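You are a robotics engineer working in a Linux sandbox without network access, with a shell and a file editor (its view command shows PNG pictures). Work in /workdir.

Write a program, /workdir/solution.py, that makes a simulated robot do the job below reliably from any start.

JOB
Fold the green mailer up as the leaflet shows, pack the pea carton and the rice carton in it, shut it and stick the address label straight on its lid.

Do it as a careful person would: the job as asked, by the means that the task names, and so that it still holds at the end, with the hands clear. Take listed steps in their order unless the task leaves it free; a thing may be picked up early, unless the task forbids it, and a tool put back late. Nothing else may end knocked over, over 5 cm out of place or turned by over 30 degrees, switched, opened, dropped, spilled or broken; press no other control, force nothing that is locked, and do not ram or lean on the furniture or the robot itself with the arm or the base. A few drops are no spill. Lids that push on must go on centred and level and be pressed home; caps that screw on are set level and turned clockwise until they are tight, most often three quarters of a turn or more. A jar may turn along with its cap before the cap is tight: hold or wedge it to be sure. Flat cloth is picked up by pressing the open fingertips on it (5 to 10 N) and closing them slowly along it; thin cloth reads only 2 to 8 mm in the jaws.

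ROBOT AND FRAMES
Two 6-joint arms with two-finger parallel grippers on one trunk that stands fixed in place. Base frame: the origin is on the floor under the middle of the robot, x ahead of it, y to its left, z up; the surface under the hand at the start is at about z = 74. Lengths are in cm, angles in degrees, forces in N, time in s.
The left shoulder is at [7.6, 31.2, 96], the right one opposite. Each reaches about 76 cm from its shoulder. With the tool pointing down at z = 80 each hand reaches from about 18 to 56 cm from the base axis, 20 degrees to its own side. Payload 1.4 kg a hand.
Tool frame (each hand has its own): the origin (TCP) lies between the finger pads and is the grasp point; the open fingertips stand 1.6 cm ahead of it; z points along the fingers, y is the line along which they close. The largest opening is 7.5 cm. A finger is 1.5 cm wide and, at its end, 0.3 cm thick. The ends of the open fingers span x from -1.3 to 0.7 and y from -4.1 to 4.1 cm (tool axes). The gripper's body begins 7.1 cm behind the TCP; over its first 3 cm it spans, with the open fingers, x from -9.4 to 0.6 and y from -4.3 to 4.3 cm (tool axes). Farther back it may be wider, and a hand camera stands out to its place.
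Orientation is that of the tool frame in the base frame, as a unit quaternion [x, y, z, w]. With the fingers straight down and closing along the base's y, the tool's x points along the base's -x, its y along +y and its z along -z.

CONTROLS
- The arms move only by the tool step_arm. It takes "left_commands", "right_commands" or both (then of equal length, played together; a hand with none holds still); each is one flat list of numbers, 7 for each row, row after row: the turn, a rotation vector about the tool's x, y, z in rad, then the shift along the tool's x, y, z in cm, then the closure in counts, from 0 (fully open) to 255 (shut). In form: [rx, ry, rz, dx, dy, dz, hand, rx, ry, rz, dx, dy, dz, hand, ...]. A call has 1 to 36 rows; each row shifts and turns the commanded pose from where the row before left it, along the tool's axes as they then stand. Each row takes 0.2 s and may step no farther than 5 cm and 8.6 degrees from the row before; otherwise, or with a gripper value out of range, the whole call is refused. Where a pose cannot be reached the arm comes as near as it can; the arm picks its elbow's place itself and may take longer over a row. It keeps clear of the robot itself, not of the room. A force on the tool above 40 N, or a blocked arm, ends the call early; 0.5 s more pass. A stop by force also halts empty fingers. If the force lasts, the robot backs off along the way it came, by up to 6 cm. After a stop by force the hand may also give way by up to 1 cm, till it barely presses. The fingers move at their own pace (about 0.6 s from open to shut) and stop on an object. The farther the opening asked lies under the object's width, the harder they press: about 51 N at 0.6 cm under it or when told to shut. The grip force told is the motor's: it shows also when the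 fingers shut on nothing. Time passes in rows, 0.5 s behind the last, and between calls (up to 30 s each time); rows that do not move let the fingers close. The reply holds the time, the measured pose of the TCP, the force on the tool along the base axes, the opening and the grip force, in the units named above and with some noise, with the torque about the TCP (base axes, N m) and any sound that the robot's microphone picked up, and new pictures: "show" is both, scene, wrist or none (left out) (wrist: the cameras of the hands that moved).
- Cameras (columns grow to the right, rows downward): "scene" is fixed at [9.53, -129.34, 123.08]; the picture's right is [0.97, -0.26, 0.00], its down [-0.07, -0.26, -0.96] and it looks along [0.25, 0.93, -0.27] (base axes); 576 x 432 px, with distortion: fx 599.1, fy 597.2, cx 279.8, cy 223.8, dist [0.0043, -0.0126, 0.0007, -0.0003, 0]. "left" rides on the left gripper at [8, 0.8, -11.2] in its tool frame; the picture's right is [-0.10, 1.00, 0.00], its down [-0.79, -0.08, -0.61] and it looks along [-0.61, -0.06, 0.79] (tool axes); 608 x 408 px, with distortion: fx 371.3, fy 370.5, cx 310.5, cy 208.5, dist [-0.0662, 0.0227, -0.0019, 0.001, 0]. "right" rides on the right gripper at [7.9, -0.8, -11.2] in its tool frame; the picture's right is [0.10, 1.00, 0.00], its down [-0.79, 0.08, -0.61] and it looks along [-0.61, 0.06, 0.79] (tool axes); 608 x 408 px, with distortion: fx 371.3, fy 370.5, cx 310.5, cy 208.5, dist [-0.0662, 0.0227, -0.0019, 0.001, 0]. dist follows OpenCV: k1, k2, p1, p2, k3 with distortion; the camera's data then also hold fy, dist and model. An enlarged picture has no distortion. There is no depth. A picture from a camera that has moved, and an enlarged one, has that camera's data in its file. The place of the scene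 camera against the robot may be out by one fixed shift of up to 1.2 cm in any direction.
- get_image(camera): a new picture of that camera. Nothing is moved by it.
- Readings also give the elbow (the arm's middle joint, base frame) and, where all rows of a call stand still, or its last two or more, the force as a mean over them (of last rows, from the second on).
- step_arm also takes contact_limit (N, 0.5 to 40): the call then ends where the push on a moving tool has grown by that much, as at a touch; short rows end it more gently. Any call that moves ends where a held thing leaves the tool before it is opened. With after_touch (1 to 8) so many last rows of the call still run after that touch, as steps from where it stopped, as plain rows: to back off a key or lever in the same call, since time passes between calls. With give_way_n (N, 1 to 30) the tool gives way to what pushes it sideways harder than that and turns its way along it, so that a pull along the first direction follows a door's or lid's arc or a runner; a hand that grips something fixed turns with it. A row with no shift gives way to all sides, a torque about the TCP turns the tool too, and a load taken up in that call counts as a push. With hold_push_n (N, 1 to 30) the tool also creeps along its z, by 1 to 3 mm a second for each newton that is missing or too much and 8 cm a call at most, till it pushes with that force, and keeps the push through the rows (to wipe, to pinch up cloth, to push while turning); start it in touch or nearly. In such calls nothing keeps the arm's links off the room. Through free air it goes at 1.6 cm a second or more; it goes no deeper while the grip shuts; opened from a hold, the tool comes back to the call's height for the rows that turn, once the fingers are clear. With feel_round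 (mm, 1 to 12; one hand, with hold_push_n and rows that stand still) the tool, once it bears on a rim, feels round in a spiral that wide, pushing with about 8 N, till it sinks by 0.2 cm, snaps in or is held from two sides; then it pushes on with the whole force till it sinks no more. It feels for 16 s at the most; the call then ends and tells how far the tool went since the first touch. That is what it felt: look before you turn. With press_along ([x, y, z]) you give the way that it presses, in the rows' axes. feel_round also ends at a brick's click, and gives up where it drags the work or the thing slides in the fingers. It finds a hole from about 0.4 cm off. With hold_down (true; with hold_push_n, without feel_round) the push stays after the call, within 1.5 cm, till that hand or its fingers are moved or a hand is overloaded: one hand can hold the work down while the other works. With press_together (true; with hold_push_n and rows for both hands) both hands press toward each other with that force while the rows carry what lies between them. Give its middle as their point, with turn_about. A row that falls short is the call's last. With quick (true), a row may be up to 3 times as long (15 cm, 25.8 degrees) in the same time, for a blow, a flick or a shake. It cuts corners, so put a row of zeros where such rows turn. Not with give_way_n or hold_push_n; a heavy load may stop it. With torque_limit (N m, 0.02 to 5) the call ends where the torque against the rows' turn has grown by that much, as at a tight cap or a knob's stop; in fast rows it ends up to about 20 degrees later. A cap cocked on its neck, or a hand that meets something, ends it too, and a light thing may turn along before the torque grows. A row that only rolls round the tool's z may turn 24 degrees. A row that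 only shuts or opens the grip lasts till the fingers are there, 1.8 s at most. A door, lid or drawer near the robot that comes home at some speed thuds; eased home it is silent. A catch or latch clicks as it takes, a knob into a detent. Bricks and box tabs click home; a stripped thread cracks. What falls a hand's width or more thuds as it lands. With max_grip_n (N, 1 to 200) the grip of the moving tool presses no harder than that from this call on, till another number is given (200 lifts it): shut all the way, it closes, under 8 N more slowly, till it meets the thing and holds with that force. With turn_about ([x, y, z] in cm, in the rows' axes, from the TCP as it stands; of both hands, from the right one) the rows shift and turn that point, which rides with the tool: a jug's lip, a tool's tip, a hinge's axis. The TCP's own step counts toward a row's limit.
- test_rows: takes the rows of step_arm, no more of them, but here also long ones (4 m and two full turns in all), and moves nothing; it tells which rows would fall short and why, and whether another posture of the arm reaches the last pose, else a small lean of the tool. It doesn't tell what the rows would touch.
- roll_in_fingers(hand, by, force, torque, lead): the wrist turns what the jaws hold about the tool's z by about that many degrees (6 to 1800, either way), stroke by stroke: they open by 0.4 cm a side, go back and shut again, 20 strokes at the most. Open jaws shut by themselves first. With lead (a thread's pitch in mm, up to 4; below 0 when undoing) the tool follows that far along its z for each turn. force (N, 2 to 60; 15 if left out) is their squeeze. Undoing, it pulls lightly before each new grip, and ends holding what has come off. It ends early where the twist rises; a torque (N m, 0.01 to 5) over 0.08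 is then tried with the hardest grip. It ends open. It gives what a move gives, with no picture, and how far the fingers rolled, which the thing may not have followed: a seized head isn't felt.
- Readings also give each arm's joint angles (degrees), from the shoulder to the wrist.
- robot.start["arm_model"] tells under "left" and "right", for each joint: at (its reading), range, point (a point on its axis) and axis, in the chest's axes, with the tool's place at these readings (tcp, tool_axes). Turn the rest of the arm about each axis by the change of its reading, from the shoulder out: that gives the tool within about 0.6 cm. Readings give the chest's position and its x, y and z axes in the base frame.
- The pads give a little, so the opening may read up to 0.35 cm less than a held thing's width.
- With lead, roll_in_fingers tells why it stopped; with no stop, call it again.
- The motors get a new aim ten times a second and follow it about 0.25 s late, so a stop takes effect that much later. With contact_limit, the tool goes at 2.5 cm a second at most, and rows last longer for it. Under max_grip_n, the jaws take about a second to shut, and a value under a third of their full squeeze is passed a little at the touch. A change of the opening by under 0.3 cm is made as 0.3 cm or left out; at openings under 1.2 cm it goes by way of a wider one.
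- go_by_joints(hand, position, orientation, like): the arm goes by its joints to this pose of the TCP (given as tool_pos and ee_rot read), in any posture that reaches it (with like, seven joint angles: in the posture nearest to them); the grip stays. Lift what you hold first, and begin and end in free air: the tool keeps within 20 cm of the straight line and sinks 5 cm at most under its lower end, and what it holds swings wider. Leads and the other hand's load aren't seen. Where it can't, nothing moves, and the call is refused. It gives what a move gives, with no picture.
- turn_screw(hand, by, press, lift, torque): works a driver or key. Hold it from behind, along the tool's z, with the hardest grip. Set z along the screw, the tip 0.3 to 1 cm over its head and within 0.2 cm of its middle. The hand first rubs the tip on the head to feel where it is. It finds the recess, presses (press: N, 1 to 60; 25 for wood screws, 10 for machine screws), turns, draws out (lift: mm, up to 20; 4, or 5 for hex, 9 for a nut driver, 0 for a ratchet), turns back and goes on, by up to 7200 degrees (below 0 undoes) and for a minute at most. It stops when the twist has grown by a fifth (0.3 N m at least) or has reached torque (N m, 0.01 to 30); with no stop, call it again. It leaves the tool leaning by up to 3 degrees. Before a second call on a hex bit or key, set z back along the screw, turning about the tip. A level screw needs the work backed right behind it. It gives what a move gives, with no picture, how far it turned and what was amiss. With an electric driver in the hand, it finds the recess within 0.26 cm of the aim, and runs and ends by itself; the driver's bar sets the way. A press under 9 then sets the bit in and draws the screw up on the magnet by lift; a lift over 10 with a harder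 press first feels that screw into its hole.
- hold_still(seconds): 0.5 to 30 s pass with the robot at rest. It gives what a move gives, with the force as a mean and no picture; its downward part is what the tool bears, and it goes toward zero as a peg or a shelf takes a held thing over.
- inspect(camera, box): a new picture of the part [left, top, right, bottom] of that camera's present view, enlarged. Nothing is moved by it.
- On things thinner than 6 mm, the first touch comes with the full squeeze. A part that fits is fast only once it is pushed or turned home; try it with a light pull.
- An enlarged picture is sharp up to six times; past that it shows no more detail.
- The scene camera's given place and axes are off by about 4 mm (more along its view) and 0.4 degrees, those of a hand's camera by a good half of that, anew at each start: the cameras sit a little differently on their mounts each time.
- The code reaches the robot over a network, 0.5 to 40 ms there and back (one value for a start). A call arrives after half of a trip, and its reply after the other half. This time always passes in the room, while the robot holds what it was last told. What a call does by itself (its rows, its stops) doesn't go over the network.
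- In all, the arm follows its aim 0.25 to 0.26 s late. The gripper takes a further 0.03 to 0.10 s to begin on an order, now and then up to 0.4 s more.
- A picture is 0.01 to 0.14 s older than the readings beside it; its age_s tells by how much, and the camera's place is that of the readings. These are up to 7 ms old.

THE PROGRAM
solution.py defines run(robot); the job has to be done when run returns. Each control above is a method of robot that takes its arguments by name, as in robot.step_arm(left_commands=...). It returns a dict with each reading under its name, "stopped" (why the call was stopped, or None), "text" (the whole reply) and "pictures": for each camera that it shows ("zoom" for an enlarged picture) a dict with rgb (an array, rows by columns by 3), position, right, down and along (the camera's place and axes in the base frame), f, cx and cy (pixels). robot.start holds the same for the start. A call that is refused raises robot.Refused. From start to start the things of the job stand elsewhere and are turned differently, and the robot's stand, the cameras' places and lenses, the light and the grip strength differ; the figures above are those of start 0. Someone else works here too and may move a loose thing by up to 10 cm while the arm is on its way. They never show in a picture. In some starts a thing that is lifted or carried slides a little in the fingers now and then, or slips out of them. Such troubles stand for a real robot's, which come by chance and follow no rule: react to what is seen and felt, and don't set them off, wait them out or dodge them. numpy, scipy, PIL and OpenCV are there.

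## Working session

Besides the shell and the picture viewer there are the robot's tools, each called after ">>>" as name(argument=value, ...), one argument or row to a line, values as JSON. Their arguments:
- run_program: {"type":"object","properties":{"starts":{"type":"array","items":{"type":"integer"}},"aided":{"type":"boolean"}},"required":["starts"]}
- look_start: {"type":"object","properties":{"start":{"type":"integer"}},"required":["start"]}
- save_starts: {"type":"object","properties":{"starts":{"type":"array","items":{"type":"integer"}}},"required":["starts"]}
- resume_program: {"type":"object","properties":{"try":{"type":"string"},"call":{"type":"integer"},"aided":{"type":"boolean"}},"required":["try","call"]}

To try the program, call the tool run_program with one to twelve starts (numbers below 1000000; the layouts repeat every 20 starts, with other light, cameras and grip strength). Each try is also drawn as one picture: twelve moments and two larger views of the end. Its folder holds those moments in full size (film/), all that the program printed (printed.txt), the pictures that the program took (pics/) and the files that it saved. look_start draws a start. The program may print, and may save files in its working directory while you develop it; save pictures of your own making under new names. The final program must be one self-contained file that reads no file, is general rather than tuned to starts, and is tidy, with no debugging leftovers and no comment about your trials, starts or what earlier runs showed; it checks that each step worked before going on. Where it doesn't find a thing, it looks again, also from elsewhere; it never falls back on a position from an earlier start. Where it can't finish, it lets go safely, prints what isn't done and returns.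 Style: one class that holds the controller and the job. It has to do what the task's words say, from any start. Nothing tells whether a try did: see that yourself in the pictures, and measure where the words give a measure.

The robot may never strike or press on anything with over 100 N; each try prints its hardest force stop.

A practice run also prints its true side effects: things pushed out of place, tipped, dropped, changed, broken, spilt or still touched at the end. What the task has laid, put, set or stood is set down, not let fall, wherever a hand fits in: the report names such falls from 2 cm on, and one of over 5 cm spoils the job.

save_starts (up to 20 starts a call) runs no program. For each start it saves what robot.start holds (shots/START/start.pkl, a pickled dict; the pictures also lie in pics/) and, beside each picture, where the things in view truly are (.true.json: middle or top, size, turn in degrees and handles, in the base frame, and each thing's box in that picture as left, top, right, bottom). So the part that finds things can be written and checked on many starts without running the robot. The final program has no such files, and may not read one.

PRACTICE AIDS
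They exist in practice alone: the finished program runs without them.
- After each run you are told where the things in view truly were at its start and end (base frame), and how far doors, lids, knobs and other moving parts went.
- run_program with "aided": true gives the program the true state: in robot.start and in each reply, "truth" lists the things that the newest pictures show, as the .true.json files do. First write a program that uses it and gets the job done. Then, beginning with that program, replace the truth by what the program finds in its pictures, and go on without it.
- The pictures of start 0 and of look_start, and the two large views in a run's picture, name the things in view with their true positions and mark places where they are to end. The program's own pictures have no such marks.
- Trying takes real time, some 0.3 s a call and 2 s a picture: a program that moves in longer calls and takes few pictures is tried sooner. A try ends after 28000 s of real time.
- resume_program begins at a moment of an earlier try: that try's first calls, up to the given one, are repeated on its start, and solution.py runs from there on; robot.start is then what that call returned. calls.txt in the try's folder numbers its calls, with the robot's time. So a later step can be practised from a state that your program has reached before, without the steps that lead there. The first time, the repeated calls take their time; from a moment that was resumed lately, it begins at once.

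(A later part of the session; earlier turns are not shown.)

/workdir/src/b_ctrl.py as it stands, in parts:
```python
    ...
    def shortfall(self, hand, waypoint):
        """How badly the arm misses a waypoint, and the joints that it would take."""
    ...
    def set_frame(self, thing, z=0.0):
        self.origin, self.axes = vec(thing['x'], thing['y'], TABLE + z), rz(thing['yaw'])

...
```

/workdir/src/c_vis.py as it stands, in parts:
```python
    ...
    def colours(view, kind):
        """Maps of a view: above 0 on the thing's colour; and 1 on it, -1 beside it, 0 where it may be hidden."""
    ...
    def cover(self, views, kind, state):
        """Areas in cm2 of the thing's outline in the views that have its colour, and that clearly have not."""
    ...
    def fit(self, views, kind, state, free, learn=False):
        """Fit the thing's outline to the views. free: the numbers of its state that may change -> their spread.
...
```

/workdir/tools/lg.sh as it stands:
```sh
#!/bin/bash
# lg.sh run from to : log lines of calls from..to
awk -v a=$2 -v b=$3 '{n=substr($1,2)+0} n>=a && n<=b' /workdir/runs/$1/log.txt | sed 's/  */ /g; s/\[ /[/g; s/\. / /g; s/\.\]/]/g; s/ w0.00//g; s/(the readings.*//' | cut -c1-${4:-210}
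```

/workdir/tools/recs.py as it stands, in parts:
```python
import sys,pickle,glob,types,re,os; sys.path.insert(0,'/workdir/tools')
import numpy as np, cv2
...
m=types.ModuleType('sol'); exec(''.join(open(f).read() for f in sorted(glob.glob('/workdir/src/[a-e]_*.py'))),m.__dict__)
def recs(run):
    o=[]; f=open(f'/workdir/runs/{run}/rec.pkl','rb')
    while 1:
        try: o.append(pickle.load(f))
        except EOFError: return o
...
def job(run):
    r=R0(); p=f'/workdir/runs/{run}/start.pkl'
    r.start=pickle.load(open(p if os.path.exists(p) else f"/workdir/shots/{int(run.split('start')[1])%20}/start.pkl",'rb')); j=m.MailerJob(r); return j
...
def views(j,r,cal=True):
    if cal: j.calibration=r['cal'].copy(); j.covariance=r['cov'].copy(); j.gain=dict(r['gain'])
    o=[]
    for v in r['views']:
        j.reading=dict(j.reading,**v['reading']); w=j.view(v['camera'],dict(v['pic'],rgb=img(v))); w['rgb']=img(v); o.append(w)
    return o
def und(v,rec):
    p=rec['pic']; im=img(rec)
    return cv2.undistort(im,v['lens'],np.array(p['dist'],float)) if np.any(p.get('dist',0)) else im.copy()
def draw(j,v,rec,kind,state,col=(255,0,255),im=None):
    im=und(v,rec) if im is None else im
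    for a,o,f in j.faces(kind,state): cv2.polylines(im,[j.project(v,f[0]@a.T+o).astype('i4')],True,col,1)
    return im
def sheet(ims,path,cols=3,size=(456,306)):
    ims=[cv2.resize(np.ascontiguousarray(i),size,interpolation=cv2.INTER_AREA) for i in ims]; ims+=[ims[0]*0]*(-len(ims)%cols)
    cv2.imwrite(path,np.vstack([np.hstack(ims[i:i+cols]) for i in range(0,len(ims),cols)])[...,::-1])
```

View /workdir/runs/072_start102/film.png

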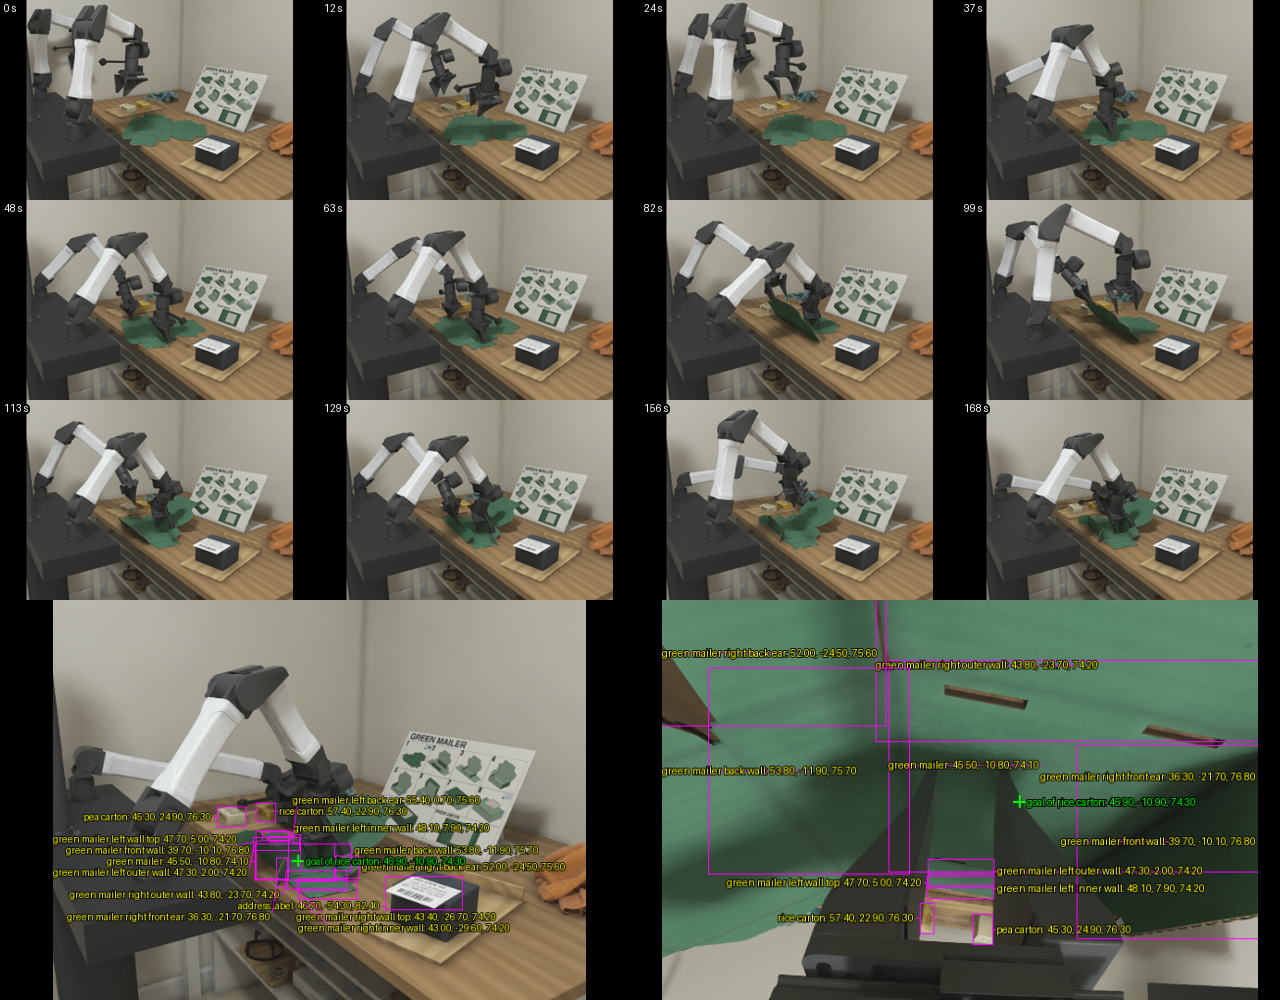

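```bash
cd /workdir; tools/lg.sh 072_start102 36 100 | grep -v "park.both\|\.press\|drag\|flatten" | grep -v "CAL"; sed -n '106,113p' runs/072_start102/calls.txt | cut -c1-300; python3 -c "
import pickle,numpy as np
s=pickle.load(open('runs/072_start102/start.pkl','rb')); print(s['arm_model']['left']['range'])"
```

```text
[38] LOOK True err 0.01 -0.16 -0.4 b=0 || true | 48.4 -8.8 -39
[57] LOOK True err 0.12 -0.17 0.1 b=0 || true | 44.1 -10.7 -6
[57] FAILED place_blank | 44.1 -10.7 -6
[57] STEP 0 place_blank 1 t 57.0 real 70
[61] LOOK True err 0.13 -0.12 0.1 b=0 || true | 44.1 -10.7 -6
[69] LOOK True err 0.10 -0.14 0.0 b=0 || true | 43.8 -11.6 -1
[69] DONE place_blank | 43.8 -11.6 -1
[69] STEP 1 raise_front 0 t 68.1 real 84
[70] raise_front L[-12.8 -5.5 2.4] d[0.2 0.2 -0.1] F[-4 -5 2] w7.22 a0 R[10.5 -4.6 6.9] d[0.2 -0.1 -0.1] F[-4 -1 1] a0
[73] raise_front L[-0.8 -6.2 13.7] d[0.5 0.3 0.8] F[-8 -4 0] w6.01 a1
[74] raise_front L[3.1 -6.1 15.2] d[1 0.4 0.9] F[-7 -3 -1] w0.27 a3
[76] raise_front L[-2.8 -6 12.7] d[0.6 0.5 1.1] F[4 0 1] w0.27 a2
[77] raise_front R[-3.9 -24.9 17.1] d[0.1 0.1 0.1] F[-1 2 -1] w7.49 a0
[78] raise_front L[-7.9 -12.1 8.4] d[0.4 0 0.2] F[3 3 -2] w4.06 a0
[82] LOOK True err 0.06 -0.06 -0.1 bw=36 fw=53 b=0 || true | 45.2 -11.3 -3
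[82] DONE raise_front | 45.2 -11.3 -3
[82] STEP 2 fold_front 0 t 108.6 real 141
[83] fold_front L[-2 -8 11.2] d[0.2 -0 0.2] F[-2 -1 1] a0 R[3.4 -12.5 14.1] d[0.4 0 0.1] F[-8 0 0] a1
[88] fold_front L[-9.7 -3.3 2.8] d[0 0.2 0 ] F[-6 -4 2] a1
[89] fold_front L[-6.3 -3.9 4.3] d[0.2 -0.4 -0.2] F[-10 -4 2] a1 R[2.6 -4.3 0.1] d[-0.4 0.2 -0.2] F[3 -1 16] a1
106 152.0 s inspect
107 156.2 s step_arm
108 157.9 s step_arm
109 160.0 s step_arm
110 162.0 s step_arm
111 162.6 s step_arm
112 162.6 s inspect
113 164.0 s step_arm
[[-148.0, 173.0], [-88.0, 118.0], [0.0, 0.0], [2.0, 175.0], [-88.0, 88.0], [2.0, 178.0], [-118.0, 118.0]]
```

```bash
cd /workdir; tools/lg.sh 072_start114 60 230 170 | grep -v "park.both\|\.press\|fold_ears [LR]" | awk '!/flatten/ || (substr($1,2)+0<93)'
```

```text
[60] lift_front_edge R[-10.6 -5.8 4.5] d[0.3 -0.1 0.3] F[-9 -6 -1] w6.94 a0
[61] lift_front_edge R[-8.4 -6 9.8] d[0.2 -0.3 0.2] F[-12 -8 1] w6.94 a0
[62] lift_front_edge R[-13 -5.5 4.2] d[-0.1 0.2 0.1] F[2 5 -1] w6.90 a0
[63] raise_front R[-1.1 -6 13.7] d[0.2 0.5 0.8] F[-5 -1 1] w6.01 a2
[64] raise_front R[2.9 -6.2 14.8] d[0.8 0.3 0.5] F[-4 -1 -2] w0.23 a3
[66] raise_front R[-2.9 -6.1 12.3] d[0.6 0.4 0.7] F[6 6 -4] w0.23 a2
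[67] raise_front L[-4.1 -25 17.1] d[-0.1 -0 0.1] F[4 0 0] w7.49 a0
[68] raise_front R[-8.3 -12.1 8.5] d[0 0.1 0.3] F[2 3 -2] w4.02 a0
[72] LOOK True err 0.25 0.04 -0.2 bw=35 fw=53 b=0 || true | 38.4 5.0 2
[72] DONE raise_front | 38.4 5.0 2
[72] STEP 2 fold_front 0 t 105.1 real 128
[73] fold_front L[3.2 -12.7 14.2] d[0.2 -0.2 0.2] F[2 0 0] a1 R[-2.3 -8 10.9] d[-0.1 -0 -0.1] F[0 0 1] a0
[78] fold_front R[-9.7 -3.6 2.9] d[0 -0.1 0.1] F[-3 -3 2] a0
[79] fold_front L[2.5 -4.7 0.2] d[-0.5 -0.2 -0.1] F[4 -1 16] a1 R[-6.6 -3.9 4.3] d[-0.1 -0.4 -0.1] F[-6 -2 1] a1
[80] flatten R[-5.2 -4.2 4.7] d[0.4 -0.7 -0.1] F[-7 -2 -1] a1
[81] flatten R[-4.2 -4.2 4.5] d[0.2 -0.7 -0 ] F[-7 -2 5] a1
[82] flatten R[-3.3 -4.1 4 ] d[0.1 -0.6 0.1] F[-7 -2 5] a1
[83] flatten R[-4.6 -4.1 2.3] d[-1.9 -0.6 -0.9] F[-5 -1 6] a4
[84] flatten R[-5.4 -4.3 1.4] d[-2.9 -0.8 -1.6] F[-5 2 3] a7
[85] flatten R[-5.4 -4.6 0.7] d[-3.1 -1.1 -1.7] F[-11 -2 6] a7
[87] fold_front R[-8.2 -3.5 10.2] d[0.1 0 0.3] F[2 3 -2] a0
[88] fold_front L[3 -4.4 12.8] d[0.1 0.2 0.1] F[0 0 -3] a0
[92] LOOK True err 0.25 0.01 -0.3 fw=66 bw=34 lfe=-2 rfe=-0 b=0 || true | 39.6 4.6 10
[92] FAILED fold_front | 39.6 4.6 10
[92] STEP 2 fold_front 1 t 144.3 real 172
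[93] fold_front L[3.1 -12.5 14 ] d[0.1 -0 -0 ] F[-3 0 2] a0 R[-2.3 -8.2 11.3] d[-0.1 -0.2 0.3] F[-4 -1 2] a0
[98] fold_front R[-9.5 -3.4 2.8] d[0.2 0.1 0.1] F[-2 -1 2] a0
[99] fold_front L[2.5 -4.8 0.3] d[-0.5 -0.3 -0 ] F[1 -1 14] a1 R[-6.1 -3.7 4.8] d[0.4 -0.2 0.4] F[-9 -3 2] a1
[110] fold_front R[-8 -3.4 10.3] d[0.2 0.1 0.4] F[5 2 -1] a0
[111] fold_front L[2.6 -4.8 13 ] d[0.1 -0 0.3] F[-1 0 -2] a0
[115] LOOK True err 0.30 -0.01 0.0 fw=95 bw=34 lfe=-41 rfe=-41 b=0 || true lfe=-41 rfe=-41 | 39.8 4.5 11
[115] DONE fold_front lfe=-41 rfe=-41 | 39.8 4.5 11
[115] STEP 3 fold_back 0 t 187.0 real 219
[116] fold_back L[16.3 -16.2 7.9] d[0.1 0 0.3] F[-7 -1 1] w7.49 a1 R[-0.6 -8.1 14.1] d[-0.1 -0.1 0.1] F[0 -1 2] a0
[119] fold_back R[2.1 -5.1 1.7] d[-0.3 -0.1 -0.3] F[0 1 -3] a1
[122] fold_back L[15.1 -10.4 8.6] d[-0.1 -0.1 -0.2] F[4 0 -2] w0.20 a1
[123] fold_back L[6.6 -11 12 ] d[0.1 -0.4 -0.6] F[5 -2 5] w0.20 a1
[124] fold_back L[6.6 -11.1 11.9] d[0.1 -0.1 -0.1] F[2 2 10] w0.20 a1
[125] fold_back R[-3.5 -28.1 18.2] d[-0 -0.1 0.2] F[-3 1 -2] a1
[126] fold_back L[-2.8 -11 8 ] d[0.2 -0 0.3] F[1 -2 7] w0.20 a1
[127] fold_back R[2.8 -4.9 4.5] d[0 0.1 0.3] F[0 0 1] a1
[135] fold_back L[-2.9 -11 7.8] d[0.2 -0 0.1] F[-2 0 0] w0.20 a1 R[-2.2 -26.4 18.3] d[-0.2 -0.4 0.3] F[5 -1 1] a0
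[136] fold_back L[5.8 -19.2 12.1] d[0.1 -0.2 0.1] F[-5 5 1] w6.01 a0
[140] LOOK True err 0.18 0.09 -0.4 bw=89 fw=95 lbe=-16 rbe=-15 lG=2 b=0 || true lbe=-15 lfe=-40 lG=3 rfe=-40 | 40.2 4.5 11
[140] DONE fold_back lbe=-15 lfe=-40 lG=3 rfe=-40 | 40.2 4.5 11
[140] STEP 4 fold_ears r 0 t 246.9 real 308
[141] hold_base L[-0.5 -8 14.1] d[-0 -0 0.1] F[-3 -3 -1] a0 R[5.9 -24.1 12.3] d[-0.1 -0.1 0.3] F[-8 2 0] a2
[154] LOOK True err 0.22 0.08 0.1 rfe=83 rbe=87 bw=83 fw=90 b=0 || true lbe=-15 lfe=-40 lG=3 rbe=85 rfe=88 | 40.3 4.6 11
[154] DONE fold_ears r lbe=-15 lfe=-40 lG=3 rbe=85 rfe=88 | 40.3 4.6 11
[154] STEP 5 fold_ears l 0 t 298.0 real 367
[155] hold_base L[6 -24.1 12.1] d[0 -0.1 0.1] F[0 0 -1] a0 R[-0.5 -8 14.1] d[-0 -0 0.1] F[-3 -1 -1] a0
[168] LOOK True err 0.27 -0.00 -0.5 lfe=86 lbe=89 bw=81 fw=90 b=0 || true lbe=88 lfe=89 lG=3 rbe=85 rfe=88 | 40.4 4.6 11
[168] DONE fold_ears l lbe=88 lfe=89 lG=3 rbe=85 rfe=88 | 40.4 4.6 11
[168] STEP 6 fold_side r 0 t 348.7 real 427
[169] hold_base L[-0.5 -8 14 ] d[0 -0 0] F[-4 -5 0] a0 R[-0.8 -23 15.3] d[0.2 -0 0.3] F[-4 0 0] w4.91 a1
[172] raise_side R[-1.4 -20.7 0.3] d[-0.4 0.8 0.3] F[-2 -7 0] w4.95 a2
[173] raise_side R[-1.4 -19.9 3.9] d[-0.4 0.5 0.2] F[4 -6 0] w4.95 a1
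[174] raise_side R[-1.1 -19 1.5] d[-0.1 0 0.2] F[1 -1 3] w4.91 a0
[175] raise_side R[-1.1 -17.3 2.9] d[-0.1 -0 0.2] F[1 0 -2] a0
[176] raise_side R[-0.8 -20.1 7.5] d[0.2 -0.3 0.5] F[1 0 -2] w5.03 a1
[178] LOOK True err 0.24 -0.03 -0.0 b=0 || true fw=90 bw=80 lbe=88 lfe=89 lG=3? rbe=85 rfe=88 rt=7 | 40.4 4.6 11
[179] raise_side R[-1.3 -20.5 0.3] d[-0.3 1 0.3] F[-2 -5 0] w5.07 a2
[180] raise_side R[-1.1 -18.6 4.1] d[-0.1 1.8 0.4] F[2 -5 1] w5.07 a3
[181] raise_side R[-1.1 -19.1 1.5] d[-0.1 -0.1 0.2] F[-1 -1 3] w5.03 a0
[182] raise_side R[-1.4 -16.9 2.7] d[-0.4 0.3 0.1] F[2 0 -2] w0.20 a2
[183] raise_side R[-1.4 -10.7 8.4] d[-0.4 -0.6 -0.1] F[-3 -7 0] w0.20 a1
[185] raise_side R[-1 -14.9 13.1] d[0 0 0.5] F[0 0 -4] w4.02 a0
[188] square_walls R[-0.3 -22.1 15 ] d[-0.3 -0.1 0 ] F[1 -1 -1] w4.99 a0
[189] roll_side R[-1.1 -9.9 2 ] d[-0.1 0.7 0.1] F[-2 -5 5] w3.20 a1
[190] roll_side R[-1 -9.9 1.4] d[0 0.1 0.1] F[3 3 -2] w0.90 a0
[191] roll_side R[-1.2 -9.8 1 ] d[-0.2 0.2 0.6] F[-3 0 17] w0.90 a0
[192] roll_side R[-0.9 -9.9 9.4] d[0.1 0.1 0.4] F[4 2 -2] w2.50 a0
[193] fold_side L[-0.8 -4.5 12.7] d[0.1 0 0.1] F[1 -1 -2] a0 R[-0.7 -9.8 13 ] d[0.2 0.1 0.4] F[6 3 -1] w2.50 a0
[197] LOOK True err 0.28 0.09 0.2 rw=50 rt=67 ri=29 b=0 || true fw=90? bw=80? lbe=88 lfe=89 lG=3 rbe=85? rfe=88 rw=51 rt=39 ri=65 | 40.6 4.5 11
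[197] FAILED fold_side r fw=90? bw=80? lbe=88 lfe=89 lG=3 rbe=85? rfe=88 rw=51 rt=39 ri=65 | 40.6 4.5 11
[197] STEP 6 fold_side r 1 t 428.6 real 535
[198] hold_base L[-0.5 -8 14.1] d[-0 0 0.1] F[-4 -4 -2] a0 R[-0.8 -23.1 15.4] d[0.2 -0.1 0.4] F[-4 1 0] w4.99 a1
[203] square_walls R[-0.3 -22.1 15 ] d[-0.3 -0.1 0 ] F[-3 -1 -1] w4.99 a1
[204] roll_side R[-2.2 -10 1.1] d[-1.2 0.7 -0.8] F[-4 -5 2] w3.08 a3
[205] roll_side R[-1.6 -9.9 1.1] d[-0.6 0.1 -0.2] F[4 3 0] w0.86 a1
[206] roll_side R[-1.8 -9.8 0.5] d[-0.8 0.2 0.1] F[-2 0 17] w0.94 a2
[207] roll_side R[-0.9 -10.1 9.5] d[0.1 -0.1 0.5] F[0 0 -1] w2.50 a0
[208] fold_side L[-1 -4.2 12.9] d[-0 0.3 0.2] F[2 1 -2] a0 R[-0.9 -10.2 12.7] d[-0 -0.1 0.1] F[0 0 -3] w2.50 a0
[212] LOOK True err 0.29 0.06 -0.3 rw=50 rt=70 ri=34 b=0 || true fw=90? bw=80? lbe=88 lfe=89 rbe=85? rfe=88 rw=52 rt=39 ri=69 | 40.7 4.5 12
[212] FAILED fold_side r fw=90? bw=80? lbe=88 lfe=89 rbe=85? rfe=88 rw=52 rt=39 ri=69 | 40.7 4.5 12
[213] retreat L[-2.2 -19.6 24.7] d[0.1 -0 0.2] F[-1 0 -2] w7.49 a0 R[-5.2 -19.1 25 ] d[-0.2 -0.1 0.3] F[-2 0 -2] w7.49 a0
[214] END 479.7
```

```bash
cd /workdir/tools; cat > /tmp/v2.py <<'E'
import sys; sys.path.insert(0,'/workdir/tools')
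from recs import *
run=sys.argv[1]; ns=[int(a) for a in sys.argv[2:]]; ims=[]; j=job(run)
for r in recs(run):
    if r['n'] in ns:
        v=views(j,r)
        for w,q in zip(v,r['views']):
            im=und(w,q)
            if r['what']=='thing':
                k=r['kind']; e=j.colours(w,k)[1]; im[e>0]=(im[e>0]*0.7+np.array([0,0,70])).astype('u1'); draw(j,w,None,k,r['guess'],(255,0,0),im)
                s,d,a=j.fit(v,k,r['guess'],dict(x=3,y=3,yaw=15,z=.1)); draw(j,w,None,k,s,(0,255,0),im); print(r['n'],a,d,j.cover(v,k,s))
            if r['what']=='held':
                k=r['kind']; e=j.colours(w,k)[1]; im[e>0]=(im[e>0]*0.7+np.array([0,0,70])).astype('u1'); draw(j,w,None,k,r['guess'],(255,0,0),im)
                s,d,a=j.fit(v,k,r['guess'],r['free']); draw(j,w,None,k,s,(0,255,0),im); print(r['n'],a,d,j.cover(v,k,s))
            im=(255*(im/255.)**.8).astype('u1'); cv2.putText(im,f"{r['n']} {q['camera']}",(5,25),0,.8,(255,255,0),2); ims.append(im)
sheet(ims,'/tmp/a.jpg',3,(500,340))
E
cp /tmp/v2.py see.py; python3 see.py 072_start114 168 197 212
```

```text
(no output)
```

View /tmp/a.jpg

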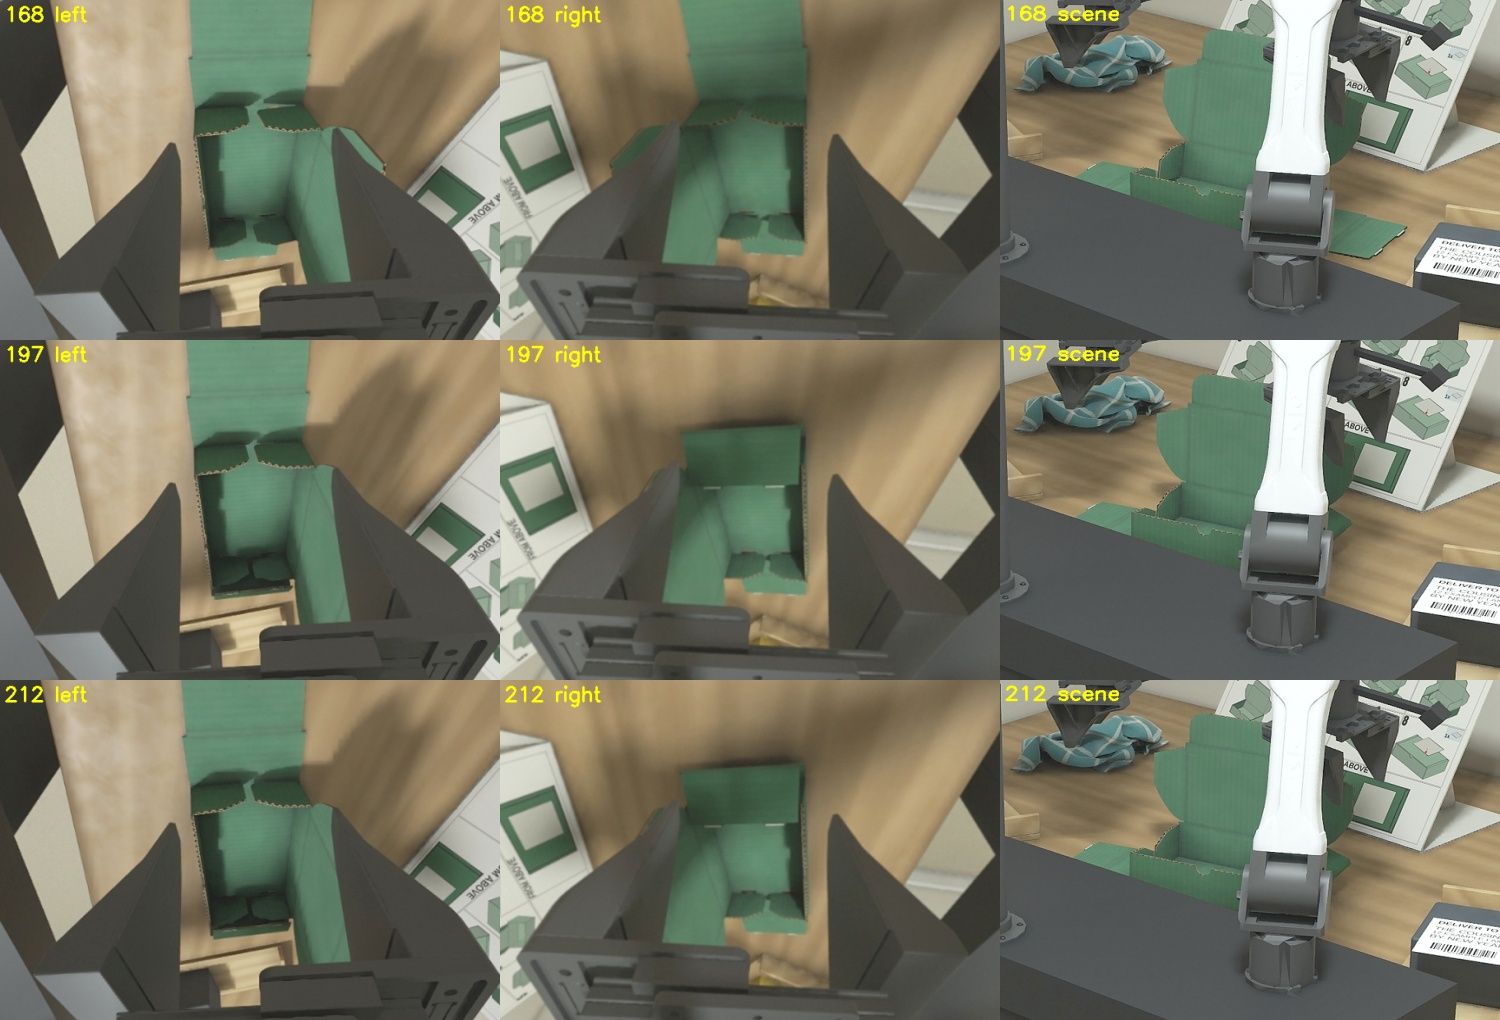

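```bash
cd /workdir; grep -l "click" runs/*/printed.txt runs/*/log.txt 2>/dev/null | head -30
```

```text
runs/056_start0/printed.txt
runs/072_start100/log.txt
```

```bash
cd /workdir; grep -v "^ *$" runs/056_start0/printed.txt | cut -c1-220 | head -60; tools/lg.sh 072_start114 186 188;  tools/lg.sh 072_start114 170 171; tools/lg.sh 072_start100 148 149
```

```text
trim front R[-5.5 -4.7  3.7] F[-5 -2  0] w0.00 t[27 15]
trim back R[  5.3 -10.3  12.1] F[ 7 -1 -1] w0.88 t[-2 62]
[12] trimmed bw=92 fw=92 lbe=88 lfe=90 rbe=88 rfe=94 row=51 rwt=52
90 R[ -0.7 -10.5   3.3] F[-2 -6  0] w5.34 t[40 39]
150 R[ -0.9 -11.    2. ] F[-1 -7  8] w3.23 t[30 -1]
STOP stopped in row 4 (right hand): the held thing left the tool; the comma {'right': array([2. , 3.8])}
   at stop L[-0.3 -3.5  0.4] F[ 0 -1  1] w0.00 t[15 26] R[ -0.6 -11.4   1.5] F[ 1 -1  0] w2.70 t[31 -3]
low R[ -0.7 -11.1   1.2] F[ 2 -2  3] w2.96 t[31 -1]
shut R[ -0.7 -10.7   1.3] F[ 4  2 -2] w0.87 t[31 -1]
51.4
[19] shut bw=91 fw=91 lbe=88 lfe=90 rbe=90 rfe=90 riw=111 row=90 rwt=69 | 41.4 -2.4 -2.0 
light R[ -0.7 -10.7   1.3] F[ 3  2 -2] w0.92 t[31 -1]
8.1
[21] light bw=91 fw=91 lbe=88 lfe=90 rbe=90 rfe=90 riw=110 row=90 rwt=70 | 41.4 -2.4 -2.0 
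   !! ['heard: click, click']
push R[ -1.1 -10.8  -0.4] F[ 2 -2 11] w0.94 t[30 -2]
5.0
[23] push bw=91 fw=91 lbe=88 lfe=90 rbe=90 rfe=90 riw=96 row=90 rwt=84 | 41.4 -2.4 -2.0 
push R[ -1.5 -11.2  -0.6] F[-1 -4 24] w0.94 t[29 -2]
9.3
[25] push bw=91 fw=91 lbe=88 lfe=90 rbe=90 rfe=90 riw=96 row=90 rwt=84 | 41.4 -2.4 -2.0 
[27] open bw=91 fw=91 lbe=88 lfe=90 rbe=90 rfe=90 riw=95 row=90 rwt=84 | 41.4 -2.3 -2.0 
lift 8 14 7 [ -1.9 -21.2  -0. ] [-0.   0.8  3.4] True
82 L[ -2.2 -15.3   4.9] F[-3 -4  2] w5.00 t[28 -2]
pinch L[ -1.7 -17.2   2.5] F[ 0 -1 -3] w0.20 t[33 26]
raised L[ -1.8 -10.7   7.9] F[-2 -6  0] w0.20 t[ 29 -11]
[45] up bw=91 fw=91 lbe=89 lfe=90 liw=5 low=41 lwt=34 rbe=90 rfe=90 riw=95 row=90 rwt=84
90 L[ -0.9 -10.5   3.4] F[-1 -6  1] w5.20 t[40 39]
150 L[ -1.5 -10.3   1.6] F[-4 -7  8] w3.18 t[29  1]
low L[ -1.2 -10.6   1.2] F[-2 -1  4] w2.75 t[29 -1]
shut L[ -1.1 -10.1   1.4] F[2 2 1] w0.85 t[30 -1]
51.4
[50] shut bw=91 fw=91 lbe=90 lfe=90 liw=111 low=90 lwt=69 rbe=90 rfe=90 riw=95 row=90 rwt=84 | 41.4 -2.3 -1.0 
light L[ -1.1 -10.1   1.3] F[3 2 1] w0.92 t[30 -1]
7.7
[52] light bw=91 fw=91 lbe=90 lfe=90 liw=110 low=90 lwt=70 rbe=90 rfe=90 riw=95 row=90 rwt=84 | 41.4 -2.3 -1.0 
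   !! ['heard: click, click']
push L[ -1.5 -10.2   0.1] F[ 0  0 13] w0.94 t[29  0]
5.0
[54] push bw=91 fw=91 lbe=90 lfe=90 liw=98 low=90 lwt=83 rbe=90 rfe=90 riw=95 row=90 rwt=84 | 41.4 -2.3 -1.0 
push L[ -1.9 -10.5  -0.3] F[-1  0 24] w0.92 t[28 -1]
9.9
[56] push bw=91 fw=91 lbe=90 lfe=90 liw=98 low=90 lwt=83 rbe=90 rfe=90 riw=95 row=90 rwt=84 | 41.4 -2.3 -1.0 
[58] open bw=91 fw=91 lbe=90 lfe=90 liw=97 low=90 lwt=82 rbe=90 rfe=90 riw=95 row=90 rwt=84 | 41.4 -2.3 -1.0 
[62] sides bw=91 fw=91 lbe=90 lfe=90 liw=97 low=90 lwt=82 rbe=90 rfe=90 riw=95 row=90 rwt=84 | 41.4 -2.3 -1.0 
pea carton [  3.1 -78.    0. ]
got L[-1.3  0.3  2.1] F[ 0 -2  2] w5.37 t[29  0]
set L[-1.2  3.5  2.2] F[-2  1  6] w5.37 t[28 -1]
[67] set bw=91 fw=91 lbe=90 lfe=90 liw=97 low=90 lwt=82 rbe=90 rfe=90 riw=95 row=90 rwt=84 | 41.4 -2.3 -1.0 
[ 0.9 -3.9  1.7] 1.0
rice carton [  3.4 -85.    0. ]
got L[-1.3  0.2  1.9] F[0 0 1] w5.37 t[29  0]
set L[-1.5 -4.3  2. ] F[-3 -2  5] w5.37 t[28 -1]
[74] set bw=91 fw=91 lbe=90 lfe=90 liw=97 low=90 lwt=82 rbe=90 rfe=90 riw=95 row=90 rwt=84 | 41.4 -2.3 -1.0 
[0.1 4.  1.7] 0.0
[78] packed bw=91 fw=91 lbe=90 lfe=90 liw=97 low=90 lwt=82 rbe=90 rfe=90 riw=95 row=90 rwt=84 | 41.4 -2.3 -1.0 
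[188] square_walls R[-0.3 -22.1 15 ] d[-0.3 -0.1 0 ] F[1 -1 -1] w4.99 a0
[170] hold_base.press L[-0.6 -4.3 2.3] d[-0.1 -0.1 -0 ] F[0 0 3] a0
[171] hold_base.press L[-1 -4.6 0.2] d[-0.5 -0.4 -0.1] F[-1 0 20] a1
[148] hold_base.press L[-0.5 -4.1 2.3] d[-0 0.1 0 ] F[1 1 1] a0
[149] hold_base.press L[-0.7 -4.3 0.3] d[-0.2 -0.1 0 ] F[-2 -1 18] a1
```

```bash
cd /workdir/tools; cat > /tmp/r.py <<'E'
import sys; sys.path.insert(0,'/workdir/tools')
from recs import *
from numpy import degrees as dg
vec,turn,via,lean,cosd,sind=m.vec,m.turn,m.via,m.lean,m.cosd,m.sind
j=job('072_start102')
def wing(angle,out=0,over=0,radius=12.5):
    along, normal = vec(cosd(angle), 0, sind(angle)), vec(-sind(angle), 0, cosd(angle))
    bent = turn(along, -np.interp(angle, (40, 60, 85, 110, 148), (42, 25, 3, 0, -12)))
    point = vec(6.15, - 9.3 - out, 0.15) + radius * along + bent @ vec(0, -1.3, 0) + over * normal
    return via(point, bent @ lean(angle - 90, 70, 90))
for x,y,yaw in ((45.8,-11,-7),(44,-11,0),(42.8,-12,0),(41,-2,0),(45,-5,0),(45,-11,5),(39,5,0),(47,-11,0)):
    j.set_frame(dict(x=x,y=y,yaw=yaw))
    for h in m.HANDS:
        o=[j.shortfall(h,w) for w in (wing(38,9,9),wing(38,6,-.8),wing(40),wing(60),wing(88),wing(150))]
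        print(x,y,yaw,h[0],np.round([a for a,_ in o],1),dg(o[1][1]).round(),dg(o[2][1]).round())
E
python3 /tmp/r.py
```

```text
45.8 -11 -7 l [2.3 5.6 5.  0.  0.  0. ] [14. 82. 17. 44. 50.  2.] [20. 82. 17. 41. 52.  6.]
45.8 -11 -7 r [0.  1.  0.  0.  0.  2.1] [-11.  80.  17.  74.  45. -24.] [ -5.  69.  36.  62.  46. -18.]
44 -11 0 l [0.  1.1 1.  0.  0.  0. ] [13. 81. 17. 57. 50. -1.] [19. 80. 17. 52. 53.  5.]
44 -11 0 r [0.8 2.4 0.4 0.  0.  4.8] [ -9.  80.  17.  74.  45. -28.] [ -3.  79.  17.  74.  45. -24.]
42.8 -12 0 l [0.  0.3 0.3 0.  0.  0. ] [15. 80. 17. 59. 50. -1.] [21. 80. 17. 54. 53.  6.]
42.8 -12 0 r [0.6 1.8 0.  0.  0.  5.5] [-10.  79.  17.  77.  45. -31.] [ -4.  73.  29.  71.  45. -27.]
41 -2 0 l [0. 0. 0. 0. 0. 0.] [  4.  66.  45.  56.  47. -15.] [11. 60. 54. 44. 49. -6.]
41 -2 0 r [0. 0. 0. 0. 0. 0.] [  0.  67.  42.  61.  46. -21.] [  7.  60.  55.  48.  47. -12.]
45 -5 0 l [0.  1.5 0.8 0.  0.  0. ] [ 7. 80. 17. 61. 48. -8.] [13. 79. 17. 58. 50. -2.]
45 -5 0 r [0.  2.1 0.6 0.  0.  1.3] [ -3.  80.  17.  69.  46. -20.] [  3.  79.  17.  68.  47. -15.]
45 -11 5 l [0. 0. 0. 0. 0. 0.] [12. 73. 32. 51. 51.  1.] [18. 74. 28. 48. 54.  8.]
45 -11 5 r [3.1 4.9 2.7 0.  0.9 6.3] [ -7.  80.  17.  67.  45. -26.] [ -2.  79.  17.  69.  45. -23.]
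39 5 0 l [0.  0.  0.  0.  0.  1.4] [ -3.  62.  53.  59.  45. -25.] [  4.  54.  66.  46.  47. -16.]
39 5 0 r [0. 0. 0. 0. 0. 0.] [  8.  59.  59.  45.  48. -10.] [15. 55. 64. 37. 50. -2.]
47 -11 0 l [0.  3.3 3.2 0.  0.  0. ] [13. 81. 17. 49. 50.  3.] [18. 81. 17. 44. 54.  9.]
47 -11 0 r [2.4 4.5 2.5 0.  0.  4.4] [ -9.  80.  17.  65.  45. -22.] [ -3.  79.  17.  66.  46. -19.]
```

```bash
cd /workdir/tools; python3 see.py 072_start100 201 203 218; sed -i 's/lean(angle - 90, 70, 90)/lean(angle - 90, IN, 90)/; s/^for x,y,yaw in .*/for IN in (80,90):\n  for x,y,yaw in ((45.8,-11,-7),(44,-11,0),(45,-5,0),(39,5,0),(39,6,6),(39,-3,0)):/' /tmp/r.py; python3 /tmp/r.py
```

```text
201 72 {'x': np.float64(0.22668744352004289), 'y': np.float64(0.2119451194832024), 'yaw': np.float64(0.807481376976916), 'z': np.float64(0.09277376497599787)} [57.83  6.3 ]
203 22 {'x': np.float64(0.24323305042717158), 'y': np.float64(0.45532703351261233), 'yaw': np.float64(1.217218456097345), 'z': np.float64(0.09993736830170553)} [35.34 16.07]
218 22 {'x': np.float64(0.24274479618274025), 'y': np.float64(0.4360890989425974), 'yaw': np.float64(1.2832965555560856), 'z': np.float64(0.09942229213210681)} [35.2  15.65]
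45.8 -11 -7 l [0.  2.1 1.5 0.  0.  0. ] [14. 83. 17. 43. 47.  3.] [19. 82. 17. 40. 50.  7.]
45.8 -11 -7 r [0.  0.  0.  0.  0.  4.3] [-13.  63.  54.  47.  41. -19.] [ -6.  55.  68.  32.  43. -10.]
44 -11 0 l [0. 0. 0. 0. 0. 0.] [13. 63. 55. 28. 49.  5.] [19. 62. 56. 22. 53. 11.]
44 -11 0 r [0.  0.  0.  0.  1.1 6.9] [-11.  72.  35.  62.  40. -26.] [ -4.  59.  59.  41.  41. -17.]
45 -5 0 l [0. 0. 0. 0. 0. 0.] [ 6. 65. 51. 35. 46. -3.] [13. 61. 57. 26. 50.  4.]
45 -5 0 r [0.  0.  0.  0.  0.  3.4] [ -4.  68.  43.  50.  41. -17.] [ 2. 60. 59. 34. 44. -8.]
39 5 0 l [0.  0.  0.  0.  0.  3.7] [ -5.  51.  76.  35.  41. -18.] [ 2. 45. 86. 21. 44. -8.]
39 5 0 r [0. 0. 0. 0. 0. 0.] [ 7. 49. 81. 20. 46. -2.] [14. 47. 85. 12. 50.  6.]
39 6 6 l [0.  0.  0.  0.  0.  2.1] [ -8.  44.  89.  26.  42. -14.] [-0. 40. 96. 14. 46. -4.]
39 6 6 r [0. 0. 0. 0. 0. 0.] [10. 57. 65. 31. 45. -6.] [17. 54. 71. 21. 48.  2.]
39 -3 0 l [0. 0. 0. 0. 0. 0.] [ 5. 49. 81. 22. 45. -5.] [12. 46. 86. 13. 49.  4.]
39 -3 0 r [0.  0.  0.  0.  0.  2.4] [ -2.  50.  78.  31.  42. -14.] [ 5. 45. 86. 19. 45. -5.]
45.8 -11 -7 l [0.  0.  0.  0.  0.  0.6] [13. 71. 44. 22. 46.  7.] [19. 68. 50. 14. 51. 12.]
45.8 -11 -7 r [0.  0.  0.  0.  1.5 6.3] [-14.  53.  77.  19.  38.  -9.] [-7. 48. 87.  5. 42. -0.]
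44 -11 0 l [0. 0. 0. 0. 0. 0.] [13. 55. 77.  1. 51. 13.] [19. 55. 77. -3. 56. 18.]
44 -11 0 r [0. 0. 0. 0. 3. 9.] [-12.  58.  67.  30.  36. -17.] [-6. 51. 81. 14. 39. -7.]
45 -5 0 l [0.  0.  0.  0.  0.  0.4] [ 6. 55. 75.  7. 46.  6.] [13. 53. 79. -1. 51. 13.]
45 -5 0 r [0.  0.  0.  0.  1.8 5.4] [-5. 57. 71. 20. 39. -7.] [ 1. 51. 81.  7. 43.  2.]
39 5 0 l [0.  0.  0.  0.  1.6 5.8] [-6. 45. 94. 10. 38. -8.] [  2.  40. 102.  -3.  43.   2.]
39 5 0 r [0. 0. 0. 0. 0. 0.] [ 7. 44. 98. -5. 46.  7.] [ 14.  42. 100. -12.  52.  14.]
39 6 6 l [0.  0.  0.  0.  1.5 4.3] [ -9.  39. 104.   2.  40.  -4.] [ -1.  36. 110. -10.  45.   5.]
39 6 6 r [0.  0.  0.  0.  0.  1.5] [ 9. 50. 85.  4. 44.  3.] [16. 48. 89. -4. 49. 10.]
39 -3 0 l [0.  0.  0.  0.  0.  0.9] [ 4. 43. 98. -3. 45.  5.] [ 12.  42. 101. -11.  50.  12.]
39 -3 0 r [0.  0.  0.  0.  1.6 4.5] [-4. 44. 96.  6. 40. -4.] [  4.  40. 102.  -6.  45.   5.]
```

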